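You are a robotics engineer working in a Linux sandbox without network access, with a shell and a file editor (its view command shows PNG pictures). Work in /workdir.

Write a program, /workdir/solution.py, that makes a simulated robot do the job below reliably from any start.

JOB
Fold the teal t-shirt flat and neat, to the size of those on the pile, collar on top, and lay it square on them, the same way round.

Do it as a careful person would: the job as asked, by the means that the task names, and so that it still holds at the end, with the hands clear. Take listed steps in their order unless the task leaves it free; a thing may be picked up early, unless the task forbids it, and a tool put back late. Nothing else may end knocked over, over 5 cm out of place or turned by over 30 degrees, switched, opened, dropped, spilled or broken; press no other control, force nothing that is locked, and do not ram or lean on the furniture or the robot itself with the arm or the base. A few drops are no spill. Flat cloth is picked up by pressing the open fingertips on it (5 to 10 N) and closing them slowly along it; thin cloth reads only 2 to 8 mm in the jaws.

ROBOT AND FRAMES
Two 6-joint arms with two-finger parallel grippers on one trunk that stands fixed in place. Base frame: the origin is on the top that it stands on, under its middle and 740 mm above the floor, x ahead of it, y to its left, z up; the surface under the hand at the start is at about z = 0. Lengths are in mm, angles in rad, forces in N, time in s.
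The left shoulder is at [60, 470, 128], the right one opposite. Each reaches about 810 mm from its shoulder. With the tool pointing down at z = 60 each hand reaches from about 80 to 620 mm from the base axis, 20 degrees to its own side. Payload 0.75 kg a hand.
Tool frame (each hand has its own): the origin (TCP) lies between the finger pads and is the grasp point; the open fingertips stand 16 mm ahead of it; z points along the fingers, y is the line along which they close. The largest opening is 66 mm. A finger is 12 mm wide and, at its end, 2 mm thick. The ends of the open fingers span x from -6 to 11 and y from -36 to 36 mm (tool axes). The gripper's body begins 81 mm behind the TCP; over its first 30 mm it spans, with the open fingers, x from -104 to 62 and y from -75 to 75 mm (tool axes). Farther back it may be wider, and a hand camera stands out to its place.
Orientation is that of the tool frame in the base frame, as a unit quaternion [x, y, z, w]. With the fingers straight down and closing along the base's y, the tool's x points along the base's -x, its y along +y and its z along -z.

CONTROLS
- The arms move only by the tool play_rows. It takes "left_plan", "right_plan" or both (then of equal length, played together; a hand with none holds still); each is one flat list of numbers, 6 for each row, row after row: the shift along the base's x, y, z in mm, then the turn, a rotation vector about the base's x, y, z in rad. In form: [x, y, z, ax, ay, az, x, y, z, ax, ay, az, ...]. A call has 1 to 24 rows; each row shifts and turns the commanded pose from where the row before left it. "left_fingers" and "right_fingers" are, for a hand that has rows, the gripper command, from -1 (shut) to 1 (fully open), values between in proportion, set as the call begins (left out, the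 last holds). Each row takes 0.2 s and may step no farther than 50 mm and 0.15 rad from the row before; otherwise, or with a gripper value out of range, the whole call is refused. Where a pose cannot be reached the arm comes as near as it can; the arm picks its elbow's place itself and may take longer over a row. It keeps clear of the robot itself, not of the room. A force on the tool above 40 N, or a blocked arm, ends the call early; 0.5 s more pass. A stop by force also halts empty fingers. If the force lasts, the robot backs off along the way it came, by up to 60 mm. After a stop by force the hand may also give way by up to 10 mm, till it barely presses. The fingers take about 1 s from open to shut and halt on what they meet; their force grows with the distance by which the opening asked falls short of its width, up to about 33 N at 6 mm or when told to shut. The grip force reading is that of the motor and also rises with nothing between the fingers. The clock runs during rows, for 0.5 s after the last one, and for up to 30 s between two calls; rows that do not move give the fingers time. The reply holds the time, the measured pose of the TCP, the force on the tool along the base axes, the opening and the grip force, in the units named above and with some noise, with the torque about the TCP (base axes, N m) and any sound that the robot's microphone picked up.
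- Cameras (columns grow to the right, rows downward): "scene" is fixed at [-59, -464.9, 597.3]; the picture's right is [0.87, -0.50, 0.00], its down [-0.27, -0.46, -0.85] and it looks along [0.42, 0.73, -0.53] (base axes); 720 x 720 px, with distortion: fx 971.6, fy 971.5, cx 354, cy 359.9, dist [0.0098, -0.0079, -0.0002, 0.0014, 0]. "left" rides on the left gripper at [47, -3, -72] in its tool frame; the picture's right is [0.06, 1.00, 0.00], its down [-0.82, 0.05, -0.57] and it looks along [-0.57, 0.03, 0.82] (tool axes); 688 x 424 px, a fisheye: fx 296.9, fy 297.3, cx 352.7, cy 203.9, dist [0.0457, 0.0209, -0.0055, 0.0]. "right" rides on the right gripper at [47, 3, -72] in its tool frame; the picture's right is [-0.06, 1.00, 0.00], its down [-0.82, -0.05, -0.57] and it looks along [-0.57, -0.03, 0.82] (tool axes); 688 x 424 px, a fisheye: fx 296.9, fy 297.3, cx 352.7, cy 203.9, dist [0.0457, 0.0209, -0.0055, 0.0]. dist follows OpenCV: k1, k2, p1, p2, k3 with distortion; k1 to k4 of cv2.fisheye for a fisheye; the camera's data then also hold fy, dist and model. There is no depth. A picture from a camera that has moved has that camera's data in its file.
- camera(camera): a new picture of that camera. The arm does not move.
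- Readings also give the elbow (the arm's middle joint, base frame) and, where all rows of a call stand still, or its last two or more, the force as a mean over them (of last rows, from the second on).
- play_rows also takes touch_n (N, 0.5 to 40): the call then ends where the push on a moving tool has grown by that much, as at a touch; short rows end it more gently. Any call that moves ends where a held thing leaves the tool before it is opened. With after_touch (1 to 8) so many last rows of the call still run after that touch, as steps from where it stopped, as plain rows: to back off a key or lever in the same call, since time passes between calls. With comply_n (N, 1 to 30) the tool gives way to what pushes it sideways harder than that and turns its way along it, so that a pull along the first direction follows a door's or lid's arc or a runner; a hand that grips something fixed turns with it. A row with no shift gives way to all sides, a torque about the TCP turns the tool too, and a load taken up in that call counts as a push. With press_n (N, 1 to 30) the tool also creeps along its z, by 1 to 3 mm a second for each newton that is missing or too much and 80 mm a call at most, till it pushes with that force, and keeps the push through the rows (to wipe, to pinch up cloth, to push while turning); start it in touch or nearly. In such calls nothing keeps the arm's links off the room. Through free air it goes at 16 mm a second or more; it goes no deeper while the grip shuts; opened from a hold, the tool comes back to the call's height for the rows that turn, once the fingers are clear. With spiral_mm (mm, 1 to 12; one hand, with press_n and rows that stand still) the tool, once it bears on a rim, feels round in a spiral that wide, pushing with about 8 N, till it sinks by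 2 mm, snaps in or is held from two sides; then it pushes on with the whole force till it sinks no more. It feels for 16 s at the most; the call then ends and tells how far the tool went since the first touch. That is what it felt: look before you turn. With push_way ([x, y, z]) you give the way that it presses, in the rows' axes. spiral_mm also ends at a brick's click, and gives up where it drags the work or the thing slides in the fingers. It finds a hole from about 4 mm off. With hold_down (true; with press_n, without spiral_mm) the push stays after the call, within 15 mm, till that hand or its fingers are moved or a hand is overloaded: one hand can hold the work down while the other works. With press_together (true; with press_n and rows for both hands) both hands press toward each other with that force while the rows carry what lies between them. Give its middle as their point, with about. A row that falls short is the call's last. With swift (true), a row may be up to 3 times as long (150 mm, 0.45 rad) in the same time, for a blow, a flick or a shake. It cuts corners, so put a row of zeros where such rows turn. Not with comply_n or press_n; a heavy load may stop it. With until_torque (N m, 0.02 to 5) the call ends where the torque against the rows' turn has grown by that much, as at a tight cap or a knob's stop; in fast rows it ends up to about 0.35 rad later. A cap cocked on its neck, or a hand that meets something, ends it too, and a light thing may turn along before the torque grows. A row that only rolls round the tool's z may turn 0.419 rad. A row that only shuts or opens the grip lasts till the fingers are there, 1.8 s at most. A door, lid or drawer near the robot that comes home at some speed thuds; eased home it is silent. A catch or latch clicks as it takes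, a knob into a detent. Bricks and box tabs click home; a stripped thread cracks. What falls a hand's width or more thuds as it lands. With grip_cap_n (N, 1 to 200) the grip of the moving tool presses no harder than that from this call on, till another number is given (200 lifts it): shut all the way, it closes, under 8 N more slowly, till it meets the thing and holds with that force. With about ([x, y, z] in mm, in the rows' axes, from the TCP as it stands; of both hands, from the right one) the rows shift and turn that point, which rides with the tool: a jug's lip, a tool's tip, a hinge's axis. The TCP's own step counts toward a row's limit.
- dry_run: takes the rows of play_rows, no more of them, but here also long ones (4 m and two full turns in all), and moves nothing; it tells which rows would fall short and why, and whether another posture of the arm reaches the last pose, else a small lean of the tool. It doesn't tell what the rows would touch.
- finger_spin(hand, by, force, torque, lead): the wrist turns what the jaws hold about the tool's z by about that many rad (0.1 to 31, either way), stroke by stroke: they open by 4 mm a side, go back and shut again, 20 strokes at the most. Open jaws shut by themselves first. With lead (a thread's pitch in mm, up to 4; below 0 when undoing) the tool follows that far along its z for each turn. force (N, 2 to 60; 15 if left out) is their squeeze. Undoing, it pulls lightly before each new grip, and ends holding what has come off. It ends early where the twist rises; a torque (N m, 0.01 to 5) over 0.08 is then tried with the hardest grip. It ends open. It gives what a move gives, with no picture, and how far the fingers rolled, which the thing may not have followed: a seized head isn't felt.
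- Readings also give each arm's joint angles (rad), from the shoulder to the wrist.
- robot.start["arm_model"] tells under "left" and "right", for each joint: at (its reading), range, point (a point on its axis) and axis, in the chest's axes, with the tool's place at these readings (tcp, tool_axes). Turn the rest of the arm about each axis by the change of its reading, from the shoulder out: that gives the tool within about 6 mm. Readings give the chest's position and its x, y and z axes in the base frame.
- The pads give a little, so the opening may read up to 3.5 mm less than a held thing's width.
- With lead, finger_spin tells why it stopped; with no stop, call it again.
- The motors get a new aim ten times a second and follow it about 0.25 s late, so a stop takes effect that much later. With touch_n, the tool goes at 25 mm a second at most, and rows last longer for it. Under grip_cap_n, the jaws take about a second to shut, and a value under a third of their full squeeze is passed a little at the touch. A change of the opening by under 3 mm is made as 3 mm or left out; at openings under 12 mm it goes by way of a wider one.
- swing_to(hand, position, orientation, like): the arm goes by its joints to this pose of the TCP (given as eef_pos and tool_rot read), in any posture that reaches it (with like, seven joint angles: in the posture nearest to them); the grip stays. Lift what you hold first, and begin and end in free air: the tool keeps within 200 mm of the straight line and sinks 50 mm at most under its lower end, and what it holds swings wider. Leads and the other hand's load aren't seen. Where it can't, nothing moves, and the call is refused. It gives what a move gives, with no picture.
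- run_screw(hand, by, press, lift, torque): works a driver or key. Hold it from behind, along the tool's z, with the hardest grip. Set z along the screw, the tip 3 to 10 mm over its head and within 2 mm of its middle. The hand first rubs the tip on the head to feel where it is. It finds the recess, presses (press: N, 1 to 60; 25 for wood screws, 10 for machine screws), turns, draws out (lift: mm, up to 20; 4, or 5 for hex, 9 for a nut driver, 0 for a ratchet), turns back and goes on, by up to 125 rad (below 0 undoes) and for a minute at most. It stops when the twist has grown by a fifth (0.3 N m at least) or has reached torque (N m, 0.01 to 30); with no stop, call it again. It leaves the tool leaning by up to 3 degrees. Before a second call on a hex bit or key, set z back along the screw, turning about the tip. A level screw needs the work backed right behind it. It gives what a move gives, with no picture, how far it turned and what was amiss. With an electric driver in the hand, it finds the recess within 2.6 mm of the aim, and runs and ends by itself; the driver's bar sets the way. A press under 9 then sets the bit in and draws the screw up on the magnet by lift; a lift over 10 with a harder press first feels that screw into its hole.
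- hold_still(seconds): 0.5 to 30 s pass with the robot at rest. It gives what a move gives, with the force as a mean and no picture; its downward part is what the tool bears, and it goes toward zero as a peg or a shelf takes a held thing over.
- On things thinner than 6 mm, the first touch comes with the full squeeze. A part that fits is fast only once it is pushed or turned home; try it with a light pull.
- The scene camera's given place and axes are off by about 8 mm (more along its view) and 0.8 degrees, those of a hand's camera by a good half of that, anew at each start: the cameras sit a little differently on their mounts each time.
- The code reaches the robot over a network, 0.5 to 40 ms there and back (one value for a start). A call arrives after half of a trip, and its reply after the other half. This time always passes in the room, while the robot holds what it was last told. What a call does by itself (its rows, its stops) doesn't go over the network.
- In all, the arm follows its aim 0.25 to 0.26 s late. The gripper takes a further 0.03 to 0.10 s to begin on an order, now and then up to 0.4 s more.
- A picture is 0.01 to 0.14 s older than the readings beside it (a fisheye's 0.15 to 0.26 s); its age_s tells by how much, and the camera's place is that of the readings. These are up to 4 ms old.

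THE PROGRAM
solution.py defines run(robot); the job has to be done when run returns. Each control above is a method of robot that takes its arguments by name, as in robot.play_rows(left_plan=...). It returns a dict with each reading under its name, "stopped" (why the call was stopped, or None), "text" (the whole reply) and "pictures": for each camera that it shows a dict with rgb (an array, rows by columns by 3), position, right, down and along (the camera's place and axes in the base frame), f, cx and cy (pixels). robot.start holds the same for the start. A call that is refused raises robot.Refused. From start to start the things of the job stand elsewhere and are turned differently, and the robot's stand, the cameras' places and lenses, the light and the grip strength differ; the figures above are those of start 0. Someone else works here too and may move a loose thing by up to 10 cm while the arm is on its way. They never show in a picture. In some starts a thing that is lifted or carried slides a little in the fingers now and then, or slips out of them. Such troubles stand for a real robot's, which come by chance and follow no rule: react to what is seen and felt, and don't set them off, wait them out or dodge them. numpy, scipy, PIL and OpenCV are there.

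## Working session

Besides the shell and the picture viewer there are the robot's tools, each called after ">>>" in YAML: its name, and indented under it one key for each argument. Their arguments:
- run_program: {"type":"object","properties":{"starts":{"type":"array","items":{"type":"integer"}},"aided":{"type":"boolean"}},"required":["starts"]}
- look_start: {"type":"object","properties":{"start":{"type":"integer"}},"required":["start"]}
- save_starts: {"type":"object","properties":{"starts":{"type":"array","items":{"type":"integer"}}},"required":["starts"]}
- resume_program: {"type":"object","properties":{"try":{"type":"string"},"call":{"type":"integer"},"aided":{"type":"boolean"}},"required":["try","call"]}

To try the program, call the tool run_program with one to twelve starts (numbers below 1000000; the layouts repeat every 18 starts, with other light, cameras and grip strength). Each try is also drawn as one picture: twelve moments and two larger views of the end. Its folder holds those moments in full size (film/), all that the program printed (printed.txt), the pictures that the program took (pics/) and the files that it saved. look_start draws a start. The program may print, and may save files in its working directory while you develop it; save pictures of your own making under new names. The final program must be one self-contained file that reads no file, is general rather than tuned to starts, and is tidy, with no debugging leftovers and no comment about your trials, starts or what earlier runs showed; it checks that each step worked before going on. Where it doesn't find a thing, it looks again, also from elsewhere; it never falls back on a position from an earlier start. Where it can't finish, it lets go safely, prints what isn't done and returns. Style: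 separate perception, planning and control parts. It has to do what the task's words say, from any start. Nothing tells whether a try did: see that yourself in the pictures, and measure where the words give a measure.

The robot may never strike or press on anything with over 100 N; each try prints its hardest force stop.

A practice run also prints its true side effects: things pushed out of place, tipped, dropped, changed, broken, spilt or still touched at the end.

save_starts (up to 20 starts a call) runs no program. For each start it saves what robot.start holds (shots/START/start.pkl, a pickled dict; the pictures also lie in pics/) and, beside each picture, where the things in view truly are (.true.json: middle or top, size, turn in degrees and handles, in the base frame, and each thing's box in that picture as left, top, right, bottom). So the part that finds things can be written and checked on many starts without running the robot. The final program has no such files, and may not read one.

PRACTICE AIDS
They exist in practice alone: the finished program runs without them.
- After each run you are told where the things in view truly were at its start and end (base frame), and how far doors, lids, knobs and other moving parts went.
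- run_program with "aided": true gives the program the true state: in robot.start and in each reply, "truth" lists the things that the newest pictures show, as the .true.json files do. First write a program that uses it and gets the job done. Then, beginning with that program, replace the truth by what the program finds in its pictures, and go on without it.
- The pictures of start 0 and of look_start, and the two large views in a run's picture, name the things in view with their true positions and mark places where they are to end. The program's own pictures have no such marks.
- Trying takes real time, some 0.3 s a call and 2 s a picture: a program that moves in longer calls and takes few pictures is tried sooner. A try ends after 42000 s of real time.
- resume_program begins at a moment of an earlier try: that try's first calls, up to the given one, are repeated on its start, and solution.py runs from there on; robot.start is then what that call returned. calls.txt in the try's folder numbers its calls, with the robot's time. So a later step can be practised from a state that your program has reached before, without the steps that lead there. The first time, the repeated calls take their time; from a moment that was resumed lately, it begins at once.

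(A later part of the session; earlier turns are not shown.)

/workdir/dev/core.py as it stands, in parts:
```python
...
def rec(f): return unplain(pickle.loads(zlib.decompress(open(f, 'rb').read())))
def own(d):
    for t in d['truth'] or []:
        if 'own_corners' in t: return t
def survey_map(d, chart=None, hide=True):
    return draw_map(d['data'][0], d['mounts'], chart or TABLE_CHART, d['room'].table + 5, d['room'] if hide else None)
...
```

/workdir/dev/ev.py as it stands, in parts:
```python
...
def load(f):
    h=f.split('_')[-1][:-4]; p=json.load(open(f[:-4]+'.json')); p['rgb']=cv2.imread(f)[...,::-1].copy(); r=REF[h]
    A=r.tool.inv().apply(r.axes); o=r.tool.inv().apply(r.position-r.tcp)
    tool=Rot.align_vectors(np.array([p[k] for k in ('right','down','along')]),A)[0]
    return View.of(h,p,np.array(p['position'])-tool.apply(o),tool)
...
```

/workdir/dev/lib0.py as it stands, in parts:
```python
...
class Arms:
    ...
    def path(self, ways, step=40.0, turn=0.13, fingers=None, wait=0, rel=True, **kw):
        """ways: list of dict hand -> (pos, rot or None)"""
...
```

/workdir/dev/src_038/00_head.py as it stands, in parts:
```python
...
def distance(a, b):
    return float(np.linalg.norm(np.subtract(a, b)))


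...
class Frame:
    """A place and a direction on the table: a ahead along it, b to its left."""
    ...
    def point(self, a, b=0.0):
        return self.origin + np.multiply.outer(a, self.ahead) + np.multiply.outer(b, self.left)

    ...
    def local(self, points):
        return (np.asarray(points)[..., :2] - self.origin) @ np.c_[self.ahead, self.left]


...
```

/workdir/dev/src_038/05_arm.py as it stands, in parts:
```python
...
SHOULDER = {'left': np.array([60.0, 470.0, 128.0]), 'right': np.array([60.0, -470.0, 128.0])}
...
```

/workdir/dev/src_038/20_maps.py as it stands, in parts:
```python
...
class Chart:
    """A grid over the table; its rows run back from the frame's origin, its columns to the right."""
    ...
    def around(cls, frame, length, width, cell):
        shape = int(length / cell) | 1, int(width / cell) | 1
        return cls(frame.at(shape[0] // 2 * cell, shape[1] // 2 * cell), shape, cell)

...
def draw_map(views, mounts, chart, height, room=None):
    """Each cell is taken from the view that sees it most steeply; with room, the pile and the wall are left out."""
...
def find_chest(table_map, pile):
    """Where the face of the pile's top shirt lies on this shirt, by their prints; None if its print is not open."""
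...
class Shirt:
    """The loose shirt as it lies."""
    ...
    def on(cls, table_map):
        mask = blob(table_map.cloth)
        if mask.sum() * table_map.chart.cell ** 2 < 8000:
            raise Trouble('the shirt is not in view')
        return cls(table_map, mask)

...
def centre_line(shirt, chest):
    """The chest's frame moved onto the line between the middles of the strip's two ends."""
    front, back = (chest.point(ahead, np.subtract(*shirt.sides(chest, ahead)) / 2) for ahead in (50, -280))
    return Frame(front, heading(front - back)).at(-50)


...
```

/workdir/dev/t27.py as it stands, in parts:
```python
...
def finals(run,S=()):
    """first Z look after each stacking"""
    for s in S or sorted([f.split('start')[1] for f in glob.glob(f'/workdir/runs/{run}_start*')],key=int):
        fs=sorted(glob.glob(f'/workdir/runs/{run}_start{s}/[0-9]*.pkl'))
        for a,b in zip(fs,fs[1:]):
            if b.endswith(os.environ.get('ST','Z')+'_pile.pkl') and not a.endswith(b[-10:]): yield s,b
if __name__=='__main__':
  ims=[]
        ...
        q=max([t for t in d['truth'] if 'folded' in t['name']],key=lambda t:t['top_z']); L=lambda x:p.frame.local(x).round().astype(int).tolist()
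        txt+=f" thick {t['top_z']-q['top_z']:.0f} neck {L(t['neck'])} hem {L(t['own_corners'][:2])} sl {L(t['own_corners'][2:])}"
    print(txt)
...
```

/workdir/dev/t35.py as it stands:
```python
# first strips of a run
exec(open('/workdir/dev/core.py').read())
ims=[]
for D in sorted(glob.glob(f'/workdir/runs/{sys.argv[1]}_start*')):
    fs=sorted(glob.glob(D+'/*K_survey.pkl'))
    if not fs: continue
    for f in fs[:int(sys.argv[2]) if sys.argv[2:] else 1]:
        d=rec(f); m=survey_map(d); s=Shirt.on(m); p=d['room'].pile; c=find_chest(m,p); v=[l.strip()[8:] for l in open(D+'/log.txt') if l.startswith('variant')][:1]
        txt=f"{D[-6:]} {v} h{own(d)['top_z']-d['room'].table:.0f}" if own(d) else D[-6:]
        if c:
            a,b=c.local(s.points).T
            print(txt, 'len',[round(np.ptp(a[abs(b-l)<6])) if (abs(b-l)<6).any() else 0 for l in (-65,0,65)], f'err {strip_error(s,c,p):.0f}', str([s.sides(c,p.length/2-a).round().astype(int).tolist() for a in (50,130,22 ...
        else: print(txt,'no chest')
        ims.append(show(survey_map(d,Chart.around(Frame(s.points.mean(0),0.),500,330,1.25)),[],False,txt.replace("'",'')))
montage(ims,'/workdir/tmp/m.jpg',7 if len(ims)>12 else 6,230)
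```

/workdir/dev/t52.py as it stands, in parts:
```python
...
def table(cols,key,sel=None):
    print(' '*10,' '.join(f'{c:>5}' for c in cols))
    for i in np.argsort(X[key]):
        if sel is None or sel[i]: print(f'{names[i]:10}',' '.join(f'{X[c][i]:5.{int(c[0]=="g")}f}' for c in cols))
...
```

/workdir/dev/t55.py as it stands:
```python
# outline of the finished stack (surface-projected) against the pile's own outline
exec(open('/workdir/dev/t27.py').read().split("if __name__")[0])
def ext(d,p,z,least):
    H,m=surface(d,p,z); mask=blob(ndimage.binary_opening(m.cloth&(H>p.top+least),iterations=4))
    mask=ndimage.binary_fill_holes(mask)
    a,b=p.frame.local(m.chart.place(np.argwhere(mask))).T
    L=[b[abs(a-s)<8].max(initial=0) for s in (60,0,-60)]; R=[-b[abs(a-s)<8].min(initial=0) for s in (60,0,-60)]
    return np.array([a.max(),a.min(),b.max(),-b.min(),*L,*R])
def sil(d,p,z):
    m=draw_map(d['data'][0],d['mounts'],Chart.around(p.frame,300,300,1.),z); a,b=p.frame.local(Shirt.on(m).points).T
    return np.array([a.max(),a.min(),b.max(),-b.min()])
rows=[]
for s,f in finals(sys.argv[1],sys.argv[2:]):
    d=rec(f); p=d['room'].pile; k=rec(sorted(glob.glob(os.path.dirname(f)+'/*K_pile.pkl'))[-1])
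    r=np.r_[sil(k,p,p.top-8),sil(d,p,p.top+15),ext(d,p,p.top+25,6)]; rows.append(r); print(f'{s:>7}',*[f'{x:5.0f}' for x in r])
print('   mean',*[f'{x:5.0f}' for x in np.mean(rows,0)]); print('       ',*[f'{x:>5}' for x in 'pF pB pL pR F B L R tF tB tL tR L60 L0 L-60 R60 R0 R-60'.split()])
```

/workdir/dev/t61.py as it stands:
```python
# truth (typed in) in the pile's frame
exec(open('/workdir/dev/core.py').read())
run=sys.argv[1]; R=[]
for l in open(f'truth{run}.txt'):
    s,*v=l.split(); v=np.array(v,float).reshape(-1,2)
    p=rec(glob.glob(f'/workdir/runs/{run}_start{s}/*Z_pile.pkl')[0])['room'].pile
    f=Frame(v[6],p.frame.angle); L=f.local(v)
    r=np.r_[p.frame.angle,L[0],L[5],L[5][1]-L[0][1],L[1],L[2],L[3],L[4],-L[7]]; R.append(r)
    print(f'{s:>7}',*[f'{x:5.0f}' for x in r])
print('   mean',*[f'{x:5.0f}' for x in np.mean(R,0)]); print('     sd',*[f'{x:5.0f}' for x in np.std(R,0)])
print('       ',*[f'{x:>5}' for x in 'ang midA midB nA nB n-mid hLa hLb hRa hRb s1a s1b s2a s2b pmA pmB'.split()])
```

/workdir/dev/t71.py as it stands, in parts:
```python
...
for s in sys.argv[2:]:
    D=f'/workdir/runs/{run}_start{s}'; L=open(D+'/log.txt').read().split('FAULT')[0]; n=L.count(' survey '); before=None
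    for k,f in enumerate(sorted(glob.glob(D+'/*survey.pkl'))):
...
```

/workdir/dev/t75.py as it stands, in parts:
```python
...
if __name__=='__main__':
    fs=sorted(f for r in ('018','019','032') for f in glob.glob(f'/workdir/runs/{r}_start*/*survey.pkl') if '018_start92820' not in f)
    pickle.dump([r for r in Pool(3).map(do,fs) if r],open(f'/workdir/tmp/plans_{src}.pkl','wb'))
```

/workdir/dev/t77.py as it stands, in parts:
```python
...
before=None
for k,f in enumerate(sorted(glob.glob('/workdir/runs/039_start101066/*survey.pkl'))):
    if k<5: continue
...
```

>>> run_program:
  starts: [763255,850955,665502,462751,161200,724444,552852,448887,967059,676622,170835,115500]

```text
start 763255: the program ran to its end; ended at 402 s after 215 calls; force stops 0; side effects: none; picture: runs/040_start763255/film.png
truly, at the start (base frame, mm): teal t-shirt middle [338.0, 93.0, 20.0], its own corners (two of the hem, then the upper outer ends) [[315.0, 118.0, -3.0], [298.0, 100.0, -3.0], [320.0, 5.0, -4.0], [275.0, 194.0, -4.0]], the middle of its top edge [366.0, 133.0, -3.0], 25% lying open; folded teal t-shirt middle [158.0, -179.0, 44.0]; folded teal t-shirt middle [164.0, -180.0, 24.0]; folded teal t-shirt middle [157.0, -175.0, 5.0]; lint roller middle [554.0, 510.0, 21.0], turned -86.0 degrees
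truly, at the end (base frame, mm): teal t-shirt middle [144.0, -174.0, 57.0], its own corners (two of the hem, then the upper outer ends) [[244.0, -127.0, 59.0], [243.0, -199.0, 59.0], [172.0, -134.0, 61.0], [193.0, -204.0, 57.0]], the middle of its top edge [254.0, -165.0, 56.0], 26% lying open; folded teal t-shirt middle [154.0, -180.0, 37.0]; folded teal t-shirt middle [162.0, -180.0, 21.0]; folded teal t-shirt middle [157.0, -175.0, 4.0]; sticky notes middle [489.0, -498.0, 0.0], turned -103.0 degrees; lint roller middle [554.0, 510.0, 21.0], turned -86.0 degrees
Done.

start 850955: the program ran to its end; ended at 407 s after 216 calls; force stops 0; side effects: none; picture: runs/040_start850955/film.png
truly, at the start (base frame, mm): teal t-shirt middle [225.0, 177.0, 17.0], its own corners (two of the hem, then the upper outer ends) [[192.0, 184.0, -6.0], [188.0, 159.0, -6.0], [261.0, 93.0, -7.0], [116.0, 224.0, -7.0]], the middle of its top edge [226.0, 224.0, -7.0], 25% lying open; folded teal t-shirt middle [213.0, -156.0, 41.0]; folded teal t-shirt middle [218.0, -153.0, 21.0]; folded teal t-shirt middle [210.0, -153.0, 2.0]; lint roller middle [471.0, 633.0, 18.0], turned -77.0 degrees
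truly, at the end (base frame, mm): teal t-shirt middle [207.0, -163.0, 55.0], its own corners (two of the hem, then the upper outer ends) [[261.0, -85.0, 55.0], [302.0, -158.0, 55.0], [198.0, -109.0, 55.0], [271.0, -186.0, 52.0]], the middle of its top edge [314.0, -117.0, 53.0], 26% lying open; folded teal t-shirt middle [212.0, -158.0, 36.0]; folded teal t-shirt middle [218.0, -154.0, 19.0]; folded teal t-shirt middle [210.0, -153.0, 1.0]; sticky notes middle [551.0, -374.0, -3.0], turned -94.0 degrees; lint roller middle [471.0, 633.0, 18.0], turned -77.0 degrees
Not done: the shirt is on the pile, but 44 mm off.

start 665502: the program ran to its end; ended at 406 s after 216 calls; force stops 0; side effects: none; picture: runs/040_start665502/film.png
truly, at the start (base frame, mm): teal t-shirt middle [305.0, 108.0, 24.0], its own corners (two of the hem, then the upper outer ends) [[279.0, 130.0, 1.0], [264.0, 110.0, 1.0], [297.0, 18.0, 0.0], [230.0, 201.0, 0.0]], the middle of its top edge [327.0, 150.0, 1.0], 25% lying open; sticky notes middle [507.0, -427.0, 4.0], turned -98.0 degrees; lint roller middle [494.0, 583.0, 25.0], turned -81.0 degrees; notebook middle [727.0, -374.0, 6.0], turned -174.0 degrees; folded teal t-shirt middle [103.0, -166.0, 48.0]
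truly, at the end (base frame, mm): teal t-shirt middle [88.0, -162.0, 59.0], its own corners (two of the hem, then the upper outer ends) [[182.0, -79.0, 66.0], [184.0, -184.0, 67.0], [140.0, -118.0, 69.0], [142.0, -180.0, 61.0]], the middle of its top edge [197.0, -163.0, 60.0], 27% lying open; folded teal t-shirt middle [98.0, -166.0, 42.0]; folded teal t-shirt middle [107.0, -166.0, 25.0]; folded teal t-shirt middle [101.0, -161.0, 8.0]; sticky notes middle [507.0, -427.0, 4.0], turned -98.0 degrees; lint roller middle [494.0, 583.0, 25.0], turned -81.0 degrees
Done.

start 462751: the program ran to its end; ended at 399 s after 216 calls; force stops 0; side effects: none; picture: runs/040_start462751/film.png
truly, at the start (base frame, mm): teal t-shirt middle [219.0, 73.0, 22.0], its own corners (two of the hem, then the upper outer ends) [[196.0, 98.0, -2.0], [179.0, 79.0, -2.0], [201.0, -16.0, -2.0], [156.0, 173.0, -2.0]], the middle of its top edge [247.0, 112.0, -2.0], 25% lying open; folded teal t-shirt middle [202.0, -238.0, 46.0]; folded teal t-shirt middle [208.0, -238.0, 26.0]; folded teal t-shirt middle [201.0, -233.0, 6.0]; lint roller middle [472.0, 559.0, 22.0], turned -78.0 degrees
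truly, at the end (base frame, mm): teal t-shirt middle [189.0, -240.0, 58.0], its own corners (two of the hem, then the upper outer ends) [[292.0, -198.0, 57.0], [292.0, -270.0, 54.0], [189.0, -184.0, 60.0], [227.0, -257.0, 52.0]], the middle of its top edge [298.0, -224.0, 56.0], 26% lying open; folded teal t-shirt middle [196.0, -240.0, 39.0]; folded teal t-shirt middle [205.0, -239.0, 22.0]; folded teal t-shirt middle [200.0, -234.0, 5.0]; lint roller middle [472.0, 559.0, 22.0], turned -78.0 degrees; sticky notes middle [534.0, -449.0, 2.0], turned -95.0 degrees
Done.

start 161200: the program ran to its end; ended at 414 s after 220 calls; force stops 0; side effects: none; picture: runs/040_start161200/film.png
truly, at the start (base frame, mm): teal t-shirt middle [285.0, 159.0, 17.0], its own corners (two of the hem, then the upper outer ends) [[251.0, 159.0, -6.0], [254.0, 133.0, -6.0], [340.0, 87.0, -6.0], [168.0, 179.0, -7.0]], the middle of its top edge [274.0, 206.0, -6.0], 25% lying open; folded teal t-shirt middle [142.0, -214.0, 41.0]; folded teal t-shirt middle [148.0, -212.0, 22.0]; folded teal t-shirt middle [140.0, -210.0, 2.0]; lint roller middle [452.0, 598.0, 18.0], turned -76.0 degrees
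truly, at the end (base frame, mm): teal t-shirt middle [131.0, -213.0, 54.0], its own corners (two of the hem, then the upper outer ends) [[209.0, -138.0, 59.0], [235.0, -207.0, 51.0], [156.0, -160.0, 67.0], [171.0, -202.0, 48.0]], the middle of its top edge [231.0, -167.0, 52.0], 25% lying open; folded teal t-shirt middle [137.0, -217.0, 35.0]; folded teal t-shirt middle [146.0, -214.0, 18.0]; folded teal t-shirt middle [139.0, -210.0, 1.0]; lint roller middle [452.0, 598.0, 18.0], turned -76.0 degrees; sticky notes middle [565.0, -406.0, -3.0], turned -93.0 degrees
Done.

start 724444: the program ran to its end; ended at 403 s after 213 calls; force stops 0; side effects: none; picture: runs/040_start724444/film.png
truly, at the start (base frame, mm): teal t-shirt middle [266.0, 68.0, 23.0], its own corners (two of the hem, then the upper outer ends) [[236.0, 85.0, -1.0], [225.0, 62.0, -1.0], [275.0, -22.0, -1.0], [175.0, 145.0, -1.0]], the middle of its top edge [280.0, 113.0, -1.0], 25% lying open; folded teal t-shirt middle [154.0, -261.0, 47.0]; folded teal t-shirt middle [160.0, -263.0, 27.0]; folded teal t-shirt middle [154.0, -257.0, 7.0]; lint roller middle [551.0, 468.0, 24.0], turned -86.0 degrees
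truly, at the end (base frame, mm): teal t-shirt middle [141.0, -260.0, 61.0], its own corners (two of the hem, then the upper outer ends) [[231.0, -241.0, 64.0], [213.0, -392.0, 66.0], [160.0, -206.0, 63.0], [183.0, -299.0, 62.0]], the middle of its top edge [254.0, -266.0, 63.0], 29% lying open; folded teal t-shirt middle [150.0, -261.0, 41.0]; folded teal t-shirt middle [158.0, -263.0, 24.0]; folded teal t-shirt middle [154.0, -257.0, 7.0]; lint roller middle [551.0, 468.0, 24.0], turned -86.0 degrees; sticky notes middle [487.0, -540.0, 3.0], turned -103.0 degrees
Not done: the shirt is on the pile, but 34 mm off.

start 552852: the program ran to its end; ended at 409 s after 215 calls; force stops 0; side effects: none; picture: runs/040_start552852/film.png
truly, at the start (base frame, mm): teal t-shirt middle [312.0, 22.0, 24.0], its own corners (two of the hem, then the upper outer ends) [[281.0, 36.0, 1.0], [272.0, 12.0, 1.0], [329.0, -67.0, 1.0], [214.0, 90.0, 1.0]], the middle of its top edge [322.0, 68.0, 1.0], 25% lying open; folded teal t-shirt middle [137.0, -228.0, 49.0]; folded teal t-shirt middle [143.0, -226.0, 29.0]; folded teal t-shirt middle [135.0, -223.0, 9.0]; lint roller middle [503.0, 508.0, 25.0], turned -78.0 degrees
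truly, at the end (base frame, mm): teal t-shirt middle [129.0, -230.0, 62.0], its own corners (two of the hem, then the upper outer ends) [[216.0, -134.0, 65.0], [224.0, -232.0, 60.0], [141.0, -170.0, 65.0], [177.0, -249.0, 60.0]], the middle of its top edge [232.0, -182.0, 60.0], 27% lying open; folded teal t-shirt middle [133.0, -229.0, 43.0]; folded teal t-shirt middle [141.0, -227.0, 26.0]; folded teal t-shirt middle [134.0, -223.0, 8.0]; lint roller middle [503.0, 508.0, 25.0], turned -78.0 degrees; sticky notes middle [565.0, -501.0, 5.0], turned -95.0 degrees
Done.

start 448887: the program ran to its end; ended at 413 s after 215 calls; force stops 0; side effects: none; picture: runs/040_start448887/film.png
truly, at the start (base frame, mm): teal t-shirt middle [220.0, 105.0, 19.0], its own corners (two of the hem, then the upper outer ends) [[186.0, 105.0, -4.0], [188.0, 80.0, -4.0], [274.0, 33.0, -5.0], [102.0, 125.0, -5.0]], the middle of its top edge [209.0, 152.0, -4.0], 25% lying open; lint roller middle [439.0, 562.0, 20.0], turned -75.0 degrees; folded teal t-shirt middle [153.0, -257.0, 43.0]; folded teal t-shirt middle [159.0, -260.0, 23.0]; folded teal t-shirt middle [155.0, -252.0, 4.0]
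truly, at the end (base frame, mm): teal t-shirt middle [148.0, -250.0, 55.0], its own corners (two of the hem, then the upper outer ends) [[250.0, -270.0, 51.0], [202.0, -335.0, 53.0], [207.0, -209.0, 56.0], [188.0, -258.0, 50.0]], the middle of its top edge [254.0, -293.0, 55.0], 26% lying open; folded teal t-shirt middle [147.0, -255.0, 36.0]; folded teal t-shirt middle [156.0, -259.0, 20.0]; folded teal t-shirt middle [154.0, -252.0, 3.0]; lint roller middle [439.0, 562.0, 20.0], turned -75.0 degrees; sticky notes middle [560.0, -441.0, -1.0], turned -92.0 degrees
Done.

start 967059: the program ran to its end; ended at 403 s after 215 calls; force stops 0; side effects: none; picture: runs/040_start967059/film.png
truly, at the start (base frame, mm): teal t-shirt middle [335.0, 42.0, 25.0], its own corners (two of the hem, then the upper outer ends) [[303.0, 54.0, 1.0], [296.0, 30.0, 1.0], [359.0, -45.0, 1.0], [233.0, 103.0, 1.0]], the middle of its top edge [342.0, 89.0, 1.0], 25% lying open; folded teal t-shirt middle [85.0, -235.0, 49.0]; folded teal t-shirt middle [91.0, -238.0, 29.0]; folded teal t-shirt middle [87.0, -231.0, 9.0]; lint roller middle [595.0, 490.0, 25.0], turned -91.0 degrees
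truly, at the end (base frame, mm): teal t-shirt middle [72.0, -234.0, 62.0], its own corners (two of the hem, then the upper outer ends) [[170.0, -255.0, 64.0], [140.0, -323.0, 62.0], [113.0, -196.0, 62.0], [107.0, -261.0, 56.0]], the middle of its top edge [180.0, -272.0, 61.0], 27% lying open; folded teal t-shirt middle [83.0, -235.0, 43.0]; folded teal t-shirt middle [90.0, -238.0, 26.0]; folded teal t-shirt middle [86.0, -231.0, 9.0]; sticky notes middle [442.0, -509.0, 5.0], turned -108.0 degrees; lint roller middle [595.0, 490.0, 25.0], turned -91.0 degrees
Done.

start 676622: the program ran to its end; ended at 399 s after 214 calls; force stops 0; side effects: none; picture: runs/040_start676622/film.png
truly, at the start (base frame, mm): teal t-shirt middle [220.0, 99.0, 19.0], its own corners (two of the hem, then the upper outer ends) [[187.0, 108.0, -5.0], [182.0, 83.0, -5.0], [250.0, 14.0, -5.0], [113.0, 152.0, -5.0]], the middle of its top edge [223.0, 147.0, -5.0], 25% lying open; folded teal t-shirt middle [119.0, -206.0, 43.0]; folded teal t-shirt middle [125.0, -204.0, 23.0]; folded teal t-shirt middle [117.0, -201.0, 3.0]; lint roller middle [466.0, 535.0, 19.0], turned -76.0 degrees
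truly, at the end (base frame, mm): teal t-shirt middle [109.0, -211.0, 55.0], its own corners (two of the hem, then the upper outer ends) [[182.0, -168.0, 61.0], [230.0, -239.0, 53.0], [149.0, -153.0, 60.0], [163.0, -237.0, 53.0]], the middle of its top edge [214.0, -176.0, 54.0], 27% lying open; folded teal t-shirt middle [116.0, -207.0, 36.0]; folded teal t-shirt middle [123.0, -205.0, 19.0]; folded teal t-shirt middle [116.0, -201.0, 2.0]; lint roller middle [466.0, 535.0, 19.0], turned -76.0 degrees; sticky notes middle [567.0, -470.0, -1.0], turned -93.0 degrees
Done.

start 170835: the program ran to its end; ended at 391 s after 213 calls; force stops 0; side effects: none; picture: runs/040_start170835/film.png
truly, at the start (base frame, mm): teal t-shirt middle [342.0, 35.0, 22.0], its own corners (two of the hem, then the upper outer ends) [[313.0, 53.0, -1.0], [302.0, 30.0, -1.0], [350.0, -55.0, -2.0], [253.0, 114.0, -2.0]], the middle of its top edge [358.0, 80.0, -1.0], 25% lying open; folded teal t-shirt middle [95.0, -226.0, 46.0]; folded teal t-shirt middle [100.0, -229.0, 26.0]; folded teal t-shirt middle [97.0, -221.0, 7.0]; lint roller middle [570.0, 469.0, 23.0], turned -87.0 degrees
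truly, at the end (base frame, mm): teal t-shirt middle [86.0, -221.0, 58.0], its own corners (two of the hem, then the upper outer ends) [[194.0, -236.0, 59.0], [153.0, -318.0, 58.0], [136.0, -192.0, 58.0], [115.0, -269.0, 56.0]], the middle of its top edge [190.0, -262.0, 58.0], 27% lying open; folded teal t-shirt middle [90.0, -224.0, 39.0]; folded teal t-shirt middle [98.0, -228.0, 23.0]; folded teal t-shirt middle [95.0, -221.0, 6.0]; lint roller middle [570.0, 469.0, 23.0], turned -87.0 degrees; sticky notes middle [475.0, -536.0, 2.0], turned -104.0 degrees
Done.

start 115500: the program ran to its end; ended at 404 s after 216 calls; force stops 0; side effects: none; picture: runs/040_start115500/film.png
truly, at the start (base frame, mm): teal t-shirt middle [327.0, 69.0, 19.0], its own corners (two of the hem, then the upper outer ends) [[304.0, 94.0, -4.0], [287.0, 75.0, -4.0], [311.0, -20.0, -5.0], [261.0, 168.0, -5.0]], the middle of its top edge [354.0, 109.0, -4.0], 25% lying open; folded teal t-shirt middle [131.0, -211.0, 43.0]; folded teal t-shirt middle [136.0, -214.0, 23.0]; folded teal t-shirt middle [132.0, -207.0, 4.0]; lint roller middle [582.0, 495.0, 20.0], turned -91.0 degrees
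truly, at the end (base frame, mm): teal t-shirt middle [120.0, -206.0, 55.0], its own corners (two of the hem, then the upper outer ends) [[228.0, -219.0, 56.0], [183.0, -310.0, 56.0], [173.0, -168.0, 57.0], [165.0, -224.0, 47.0]], the middle of its top edge [223.0, -245.0, 54.0], 26% lying open; folded teal t-shirt middle [128.0, -210.0, 36.0]; folded teal t-shirt middle [135.0, -214.0, 20.0]; folded teal t-shirt middle [132.0, -206.0, 3.0]; sticky notes middle [417.0, -502.0, -1.0], turned -108.0 degrees; lint roller middle [582.0, 495.0, 20.0], turned -91.0 degrees
Done.
```

```bash
cd /workdir/dev; python3 ev.py 040; python3 t55.py 040; python3 t35.py 040; cp ../tmp/m.jpg ../tmp/strips.jpg; python3 t27.py 040
cat > truth040.txt <<'EOF'
763255 144 -174 244 -127 243 -199 172 -134 193 -204 254 -165 154 -180 158 -179
850955 207 -163 261 -85 302 -158 198 -109 271 -186 314 -117 212 -158 213 -156
665502 88 -162 182 -79 184 -184 140 -118 142 -180 197 -163 98 -166 103 -166
462751 189 -240 292 -198 292 -270 189 -184 227 -257 298 -224 196 -240 202 -238
161200 131 -213 209 -138 235 -207 156 -160 171 -202 231 -167 137 -217 142 -214
724444 141 -260 231 -241 213 -392 160 -206 183 -299 254 -266 150 -261 154 -261
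552852 129 -230 216 -134 224 -232 141 -170 177 -249 232 -182 133 -229 137 -228
448887 148 -250 250 -270 202 -335 207 -209 188 -258 254 -293 147 -255 153 -257
967059 72 -234 170 -255 140 -323 113 -196 107 -261 180 -272 83 -235 85 -235
676622 109 -211 182 -168 230 -239 149 -153 163 -237 214 -176 116 -207 119 -206
170835 86 -221 194 -236 153 -318 136 -192 115 -269 190 -262 90 -224 95 -226
115500 120 -206 228 -219 183 -310 173 -168 165 -224 223 -245 128 -210 131 -211
EOF
python3 t61.py 040
```

```text
[('115500', 43), ('161200', 43), ('170835', 43), ('448887', 43), ('462751', 43), ('552852', 43), ('665502', 43), ('676622', 43), ('724444', 43), ('763255', 43), ('850955', 43), ('967059', 43)]
 115500   114  -111    94    93   113  -115    88   102   113  -116    90    99    87    87    83    94    96    79
 161200   112  -112    94    92   111  -118    93    89   112  -105    94    90    90    87    80    87    81    81
 170835   113  -111    93    94   115  -114    90   105   115  -116    89   109    81    87    84   108    94    78
 448887   114  -109    95    93   118  -109    89    93   119  -110    90    95    88    86    89    80    88    81
 462751   113  -110    95    93   113  -117    91    96   113  -117    94    98    91    91    82    96    92    80
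 552852   111  -111    91    94   112  -116    93    95   113  -117    91    98    90    87    79    91    95    86
 665502   113  -111    94    91   109  -119   101    94   106   -97   101    96   101    86    82    95    89    79
 676622   112  -112    92    94   110  -116    91   109   111  -105    94   106    93    85    84   106    96    84
 724444   111  -111    92    95   111  -119   101   129   112  -108    96   128    90    93    91   128   116   100
 763255   114  -110    93    93   113  -114   101    89   112  -110    95    86    87    90    82    86    84    82
 850955   113  -110    91    94   120  -111    85   103   121  -113    85   105    82    77    77   100    96    86
 967059   115  -110    95    92   115  -117    88   103   120  -118    89   104    85    84    84   103    89    90
   mean   113  -111    93    93   113  -115    93   101   114  -111    92   101    89    87    83    98    93    84
           pF    pB    pL    pR     F     B     L     R    tF    tB    tL    tR   L60    L0  L-60   R60    R0  R-60
115500 len [429, 426, 438] err 0 [[80,80],[83,86],[85,82],[84,81],[83,84]]
161200 len [430, 420, 427] err 0 [[68,83],[76,95],[82,78],[85,73],[93,72]]
170835 len [432, 427, 437] err 0 [[82,79],[86,84],[88,77],[85,76],[81,79]]
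448887 len [435, 430, 430] err 0 [[69,85],[78,91],[84,77],[83,79],[79,81]]
462751 len [431, 424, 433] err 0 [[86,67],[89,71],[91,71],[89,75],[86,75]]
552852 len [421, 425, 430] err 0 [[77,79],[84,86],[89,79],[92,74],[93,72]]
665502 len [421, 421, 415] err 0 [[72,79],[84,79],[87,76],[91,72],[94,67]]
676622 len [432, 427, 436] err 0 [[83,79],[88,79],[92,78],[88,77],[88,76]]
724444 len [425, 424, 439] err 1 [[84,77],[88,85],[96,88],[93,88],[87,87]]
763255 len [427, 424, 434] err 1 [[84,74],[88,76],[95,75],[94,71],[93,69]]
850955 len [413, 418, 430] err 0 [[87,64],[92,67],[95,66],[89,73],[83,78]]
967059 len [432, 423, 432] err 0 [[75,85],[82,88],[85,82],[81,82],[80,85]]
115500 L12 h[12 17 26] sd 4.6 print [-4  2] -1 err 10
161200 L10 h[12 21 29] sd 5.2 print [-1  2] -2 err 9
170835 L15 h[12 20 26] sd 4.3 print [0 4] 0 err 13
448887 L3 h[14 21 27] sd 4.3 print [6 6] -1 err 9
462751 L7 h[16 23 31] sd 4.8 print [-1 -4] -1 err 8
552852 L0 h[13 20 26] sd 4.7 print [-1 -2] 0 err 8
665502 L6 h[ 8 14 21] sd 3.9 print [-4 -7] -5 err 17
676622 L2 h[12 17 23] sd 3.9 print [-3 -6] -3 err 16
724444 L16 h[17 23 28] sd 3.7 print [0 2] 0 err 36
763255 L1 h[12 20 28] sd 5.5 print [-2 -5] 0 err 9
850955 L5 h[11 20 29] sd 6.0 print [  4 -27] -9 err 45
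967059 L9 h[14 18 26] sd 5.5 print [0 3] -3 err 10
 763255     5    -9     7   101     6    -1    94    45    87   -27    22    44    37   -27    -4    -1
 850955    37    -7    -1   106   -29   -28    83    29    72   -54    18    48    30   -58    -2    -1
 665502     6   -10     5    99    -7   -12    93    78    84   -27    47    43    42   -19    -5     1
 462751    12    -7     1   103    -6    -7   103    21    88   -49     5    56    27   -23    -6    -1
 161200    24    -4     6   106     7     1    98    43    94   -31    41    44    37    -0    -6    -1
 724444    -9    -9    -0   104    11    12    77    32    83  -120     1    56    39   -32    -4    -1
 552852    22    -4     1   109     6     6   113    57    83   -37    30    52    33   -35    -4     1
 448887   -23    -1     5   113     7     2   101    26    82   -52    37    66    39    13    -6    -1
 967059   -19   -11    -3   104    -3    -1    89     9    83   -65    16    47    31   -17    -2    -1
 676622    21    -8    -1   103    -6    -5    76    13    95   -71    50    39    33   -45    -3     0
 170835   -21    -5     1   107     0    -1   101    26    93   -65    31    46    39   -33    -5     0
 115500   -20    -9     1   101    -0    -1    97    26    86   -75    28    55    40    -1    -3    -0
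   mean     3    -7     2   105    -1    -3    94    34    86   -56    27    50    36   -23    -4    -0
     sd    20     3     3     4    10     9    10    18     6    25    15     7     4    19     1     1
          ang  midA  midB    nA    nB n-mid   hLa   hLb   hRa   hRb   s1a   s1b   s2a   s2b   pmA   pmB
```

View /workdir/tmp/m.jpg

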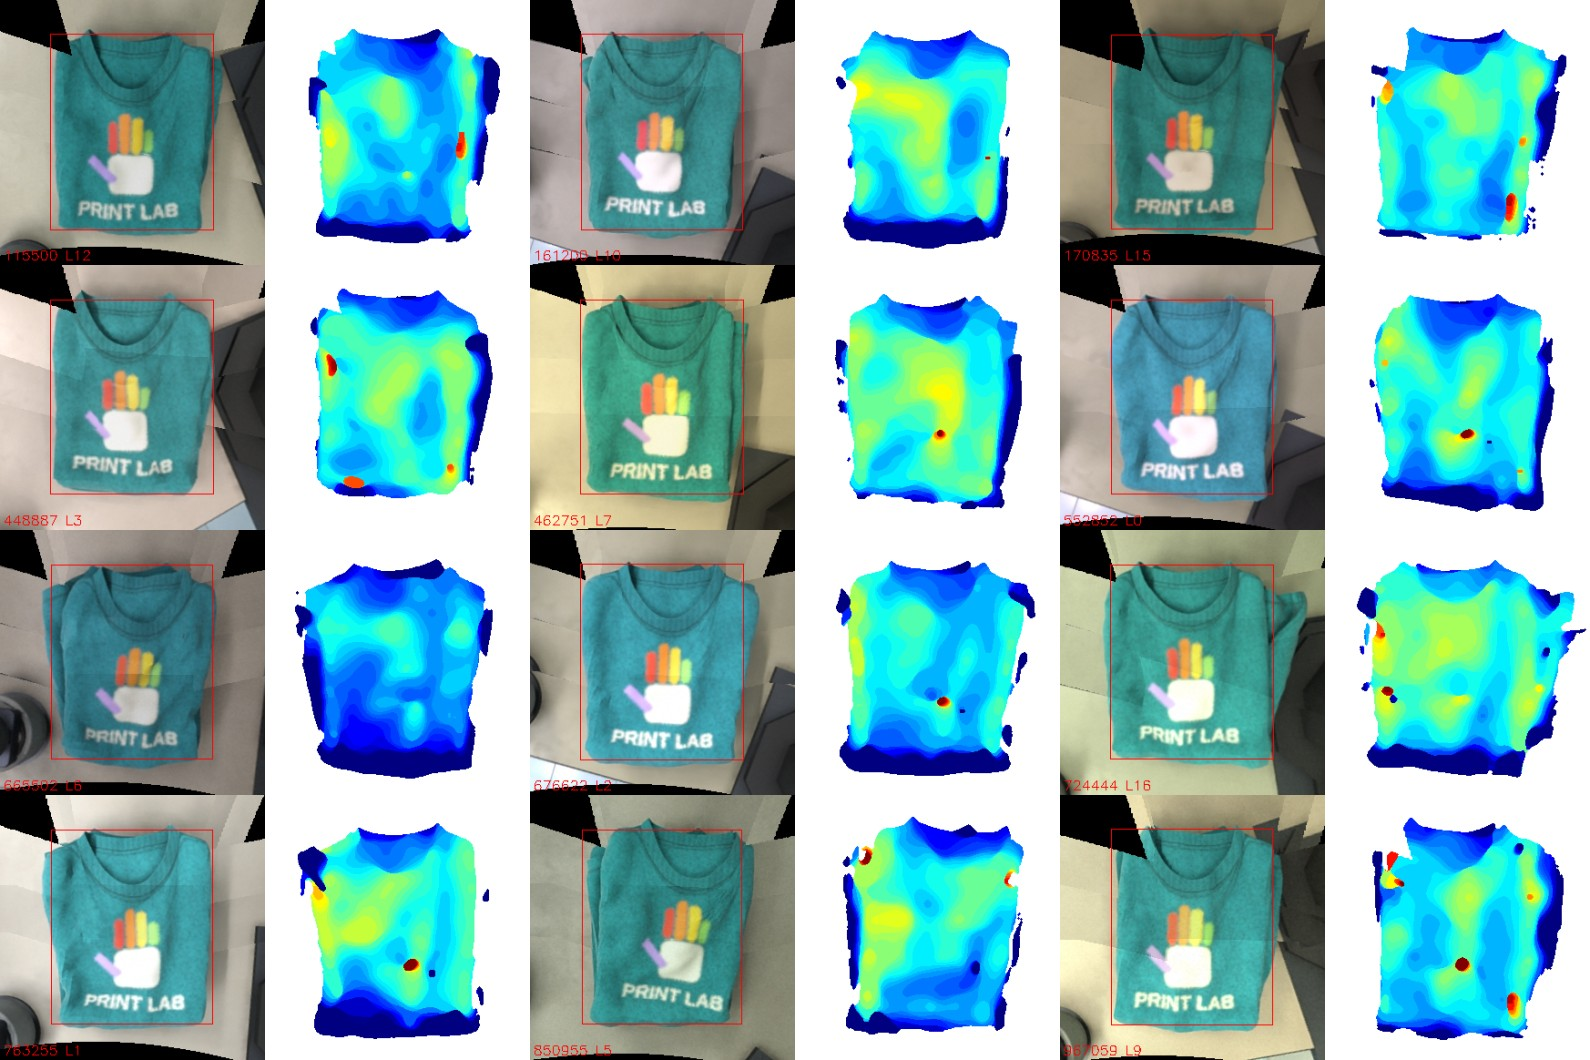

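View /workdir/tmp/strips.jpg

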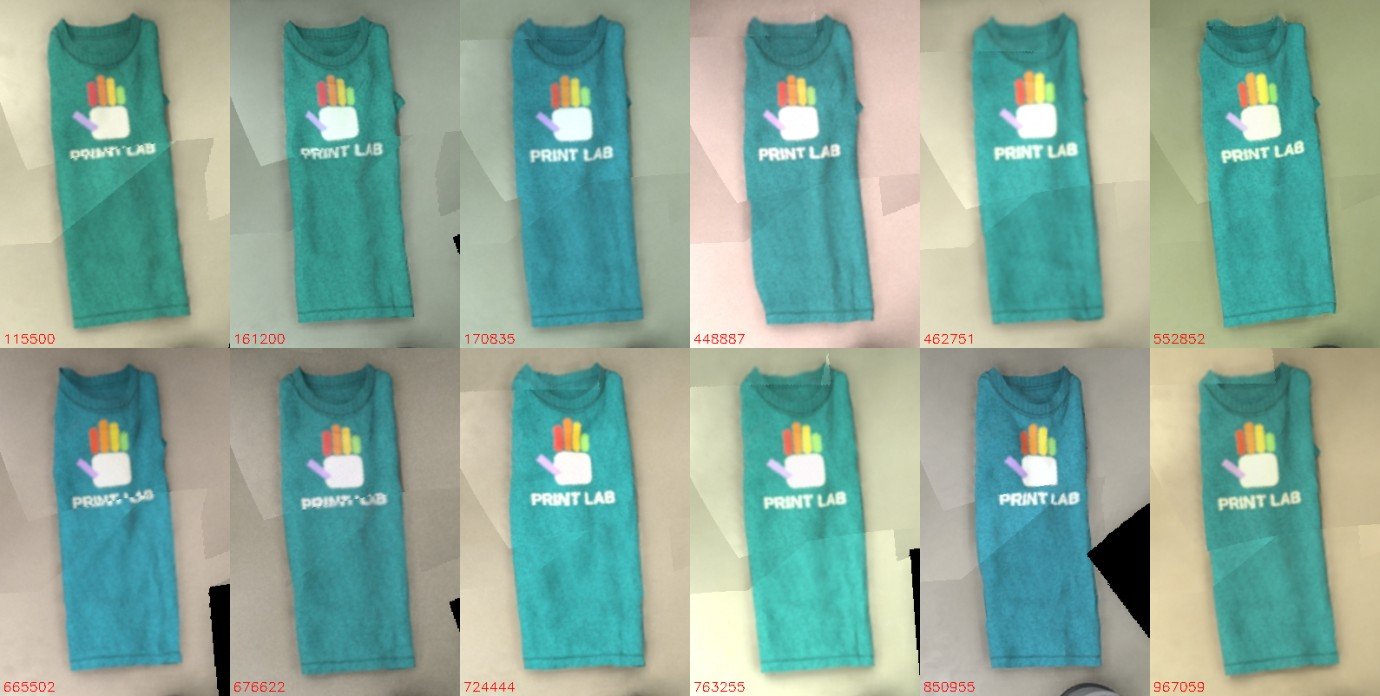

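```bash
cd /workdir/dev; cp -r src src_040; cat t55.py; cat > t78.py <<'EOF'
# table of strips against finals
__name__='x'; exec(open('/workdir/dev/t27.py').read())
from multiprocessing import Pool
def do(D):
  try:
    run,s=D.split('/')[-1].split('_start'); fs=sorted(glob.glob(D+'/[0-9]*.pkl'))
    z=[f for f in fs if f.endswith(('Z_pile.pkl','Y_pile.pkl'))]
    if not z: return
    k=[f for f in fs if f.endswith('survey.pkl') and f<z[0]]
    d=rec(k[-1]); m=survey_map(d); sh=Shirt.on(m); p=d['room'].pile; c=find_chest(m,p)
    r=dict(run=run,s=s,L=int(s)%18,n=len(k),ang=p.frame.angle,reach=distance(p.frame.point(p.length/2+25,42),SHOULDER['left'][:2]),sang=c.angle,
       sides=np.array([sh.sides(c,p.length/2-a) for a in (50,90,220,300,390)]),bend=centre_line(sh,c).angle-c.angle)
    d=rec(z[-1]); p=d['room'].pile; top=draw_map(d['data'][0],d['mounts'],Chart.around(p.frame,330,330,1.0),p.top+16); ch=find_chest(top,p); S=Shirt.on(top)
    r.update(pr=p.frame.local(ch.origin),pa=ch.angle-p.frame.angle,out=np.max([S.sides(p.frame,a) for a in range(20,90,10)],0),rear=S.sides(p.frame,-60))
    t=own(d)
    if t: r.update(hem=p.frame.local(np.array(t['own_corners'][:2])),neck=p.frame.local(np.array(t['neck'])))
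    elif os.path.exists(f'/workdir/dev/truth{run}.txt'):
        v=[np.array(l.split()[1:],float).reshape(-1,2) for l in open(f'/workdir/dev/truth{run}.txt') if l.split()[0]==s][0]; L=Frame(v[6],p.frame.angle).local(v); r.update(hem=L[1:3],neck=L[5])
    r['log']=[l for l in open(D+'/log.txt') if l.startswith('K ')]
    return r
  except Exception as e: print(D,repr(e))
import __main__; __main__.do=do; do.__module__='__main__'
R=[r for r in Pool(3).map(do,[D for r in sys.argv[1:] for D in sorted(glob.glob(f'/workdir/runs/{r}_start*'))]) if r]
pickle.dump(R,open('/workdir/tmp/table.pkl','wb')); print(len(R))
EOF
python3 t78.py 018 019 030 032 033 035 037 038 039 040
cat > t79.py <<'EOF'
import pickle,numpy as np,cv2
R=pickle.load(open('/workdir/tmp/table.pkl','rb'))
for r in R:
    S=r['sides']; r.update(wmid=S[2].sum(),whem=S[4].sum(),wtop=S[0].sum(),Rmid=S[2,1],Lmid=S[2,0],Rhem=S[4,1],Lhem=S[4,0],lop=(S[0,0]-S[0,1])/2,lopm=(S[2,0]-S[2,1])/2,outL=r['out'][0],outR=r['out'][1],W=r['out'].sum(),turn=r['ang']-r['sang'])
    r['collar']=r['pr'][1]+70*np.radians(r['pa']); r['topmid']=r['collar']+r['lop']; r['rearmid']=(r['rear'][0]-r['rear'][1])/2
    if 'hem' in r: r.update(hR=r['hem'][1,1],hL=r['hem'][0,1],nB=r['neck'][1],nres=r['neck'][1]+r['lop'],hmid=r['hem'][:,1].mean()-(S[4,0]-S[4,1])/2,hgap=r['hem'][0,1]-r['hem'][1,1])
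def plot(pairs):
    T=np.full((300*((len(pairs)+3)//4),1520,3),255,np.uint8)
    for i,(x,y) in enumerate(pairs):
        Q=[r for r in R if x in r and y in r]; X=np.array([r[x] for r in Q]); Y=np.array([r[y] for r in Q]); ox,oy=380*(i%4),300*(i//4)
        for r,a,b in zip(Q,X,Y): cv2.circle(T,(int(ox+20+340*(a-X.min())/np.ptp(X)),int(oy+280-240*(b-Y.min())/np.ptp(Y))),3,(180,180,180) if r['run']<'033' else (255,0,0) if r['run']<'037' else (0,0,255) if r['run'] in('038','040') else (0,160,0) if r['run']<'040' else (0,0,0),-1)
        cv2.putText(T,f"{y} {Y.min():.0f}..{Y.max():.0f} by {x} {X.min():.0f}..{X.max():.0f} r{np.corrcoef(X,Y)[0,1]:.2f} k{np.polyfit(X,Y,1)[0]:.2f}",(ox+4,oy+18),0,.43,(0,0,0),1); cv2.rectangle(T,(ox,oy),(ox+380,oy+300),(0,0,0))
    cv2.imwrite('/workdir/tmp/m.png',T)
if __name__=='__main__':
    plot([('wmid','outR'),('Rmid','outR'),('Rhem','outR'),('reach','outR'),('wmid','W'),('whem','W'),('Lhem','outL'),('Rhem','hR'),('lop','nB'),('reach','nres'),('turn','nres'),('bend','nres'),('reach','hmid'),('nres','hmid'),('wmid','hgap'),('pa','nres')])
EOF
python3 t79.py
```

```text
# outline of the finished stack (surface-projected) against the pile's own outline
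exec(open('/workdir/dev/t27.py').read().split("if __name__")[0])
def ext(d,p,z,least):
    H,m=surface(d,p,z); mask=blob(ndimage.binary_opening(m.cloth&(H>p.top+least),iterations=4))
    mask=ndimage.binary_fill_holes(mask)
    a,b=p.frame.local(m.chart.place(np.argwhere(mask))).T
    L=[b[abs(a-s)<8].max(initial=0) for s in (60,0,-60)]; R=[-b[abs(a-s)<8].min(initial=0) for s in (60,0,-60)]
    return np.array([a.max(),a.min(),b.max(),-b.min(),*L,*R])
def sil(d,p,z):
    m=draw_map(d['data'][0],d['mounts'],Chart.around(p.frame,300,300,1.),z); a,b=p.frame.local(Shirt.on(m).points).T
    return np.array([a.max(),a.min(),b.max(),-b.min()])
rows=[]
for s,f in finals(sys.argv[1],sys.argv[2:]):
    d=rec(f); p=d['room'].pile; k=rec(sorted(glob.glob(os.path.dirname(f)+'/*K_pile.pkl'))[-1])
    r=np.r_[sil(k,p,p.top-8),sil(d,p,p.top+15),ext(d,p,p.top+25,6)]; rows.append(r); print(f'{s:>7}',*[f'{x:5.0f}' for x in r])
print('   mean',*[f'{x:5.0f}' for x in np.mean(rows,0)]); print('       ',*[f'{x:>5}' for x in 'pF pB pL pR F B L R tF tB tL tR L60 L0 L-60 R60 R0 R-60'.split()])
113
```

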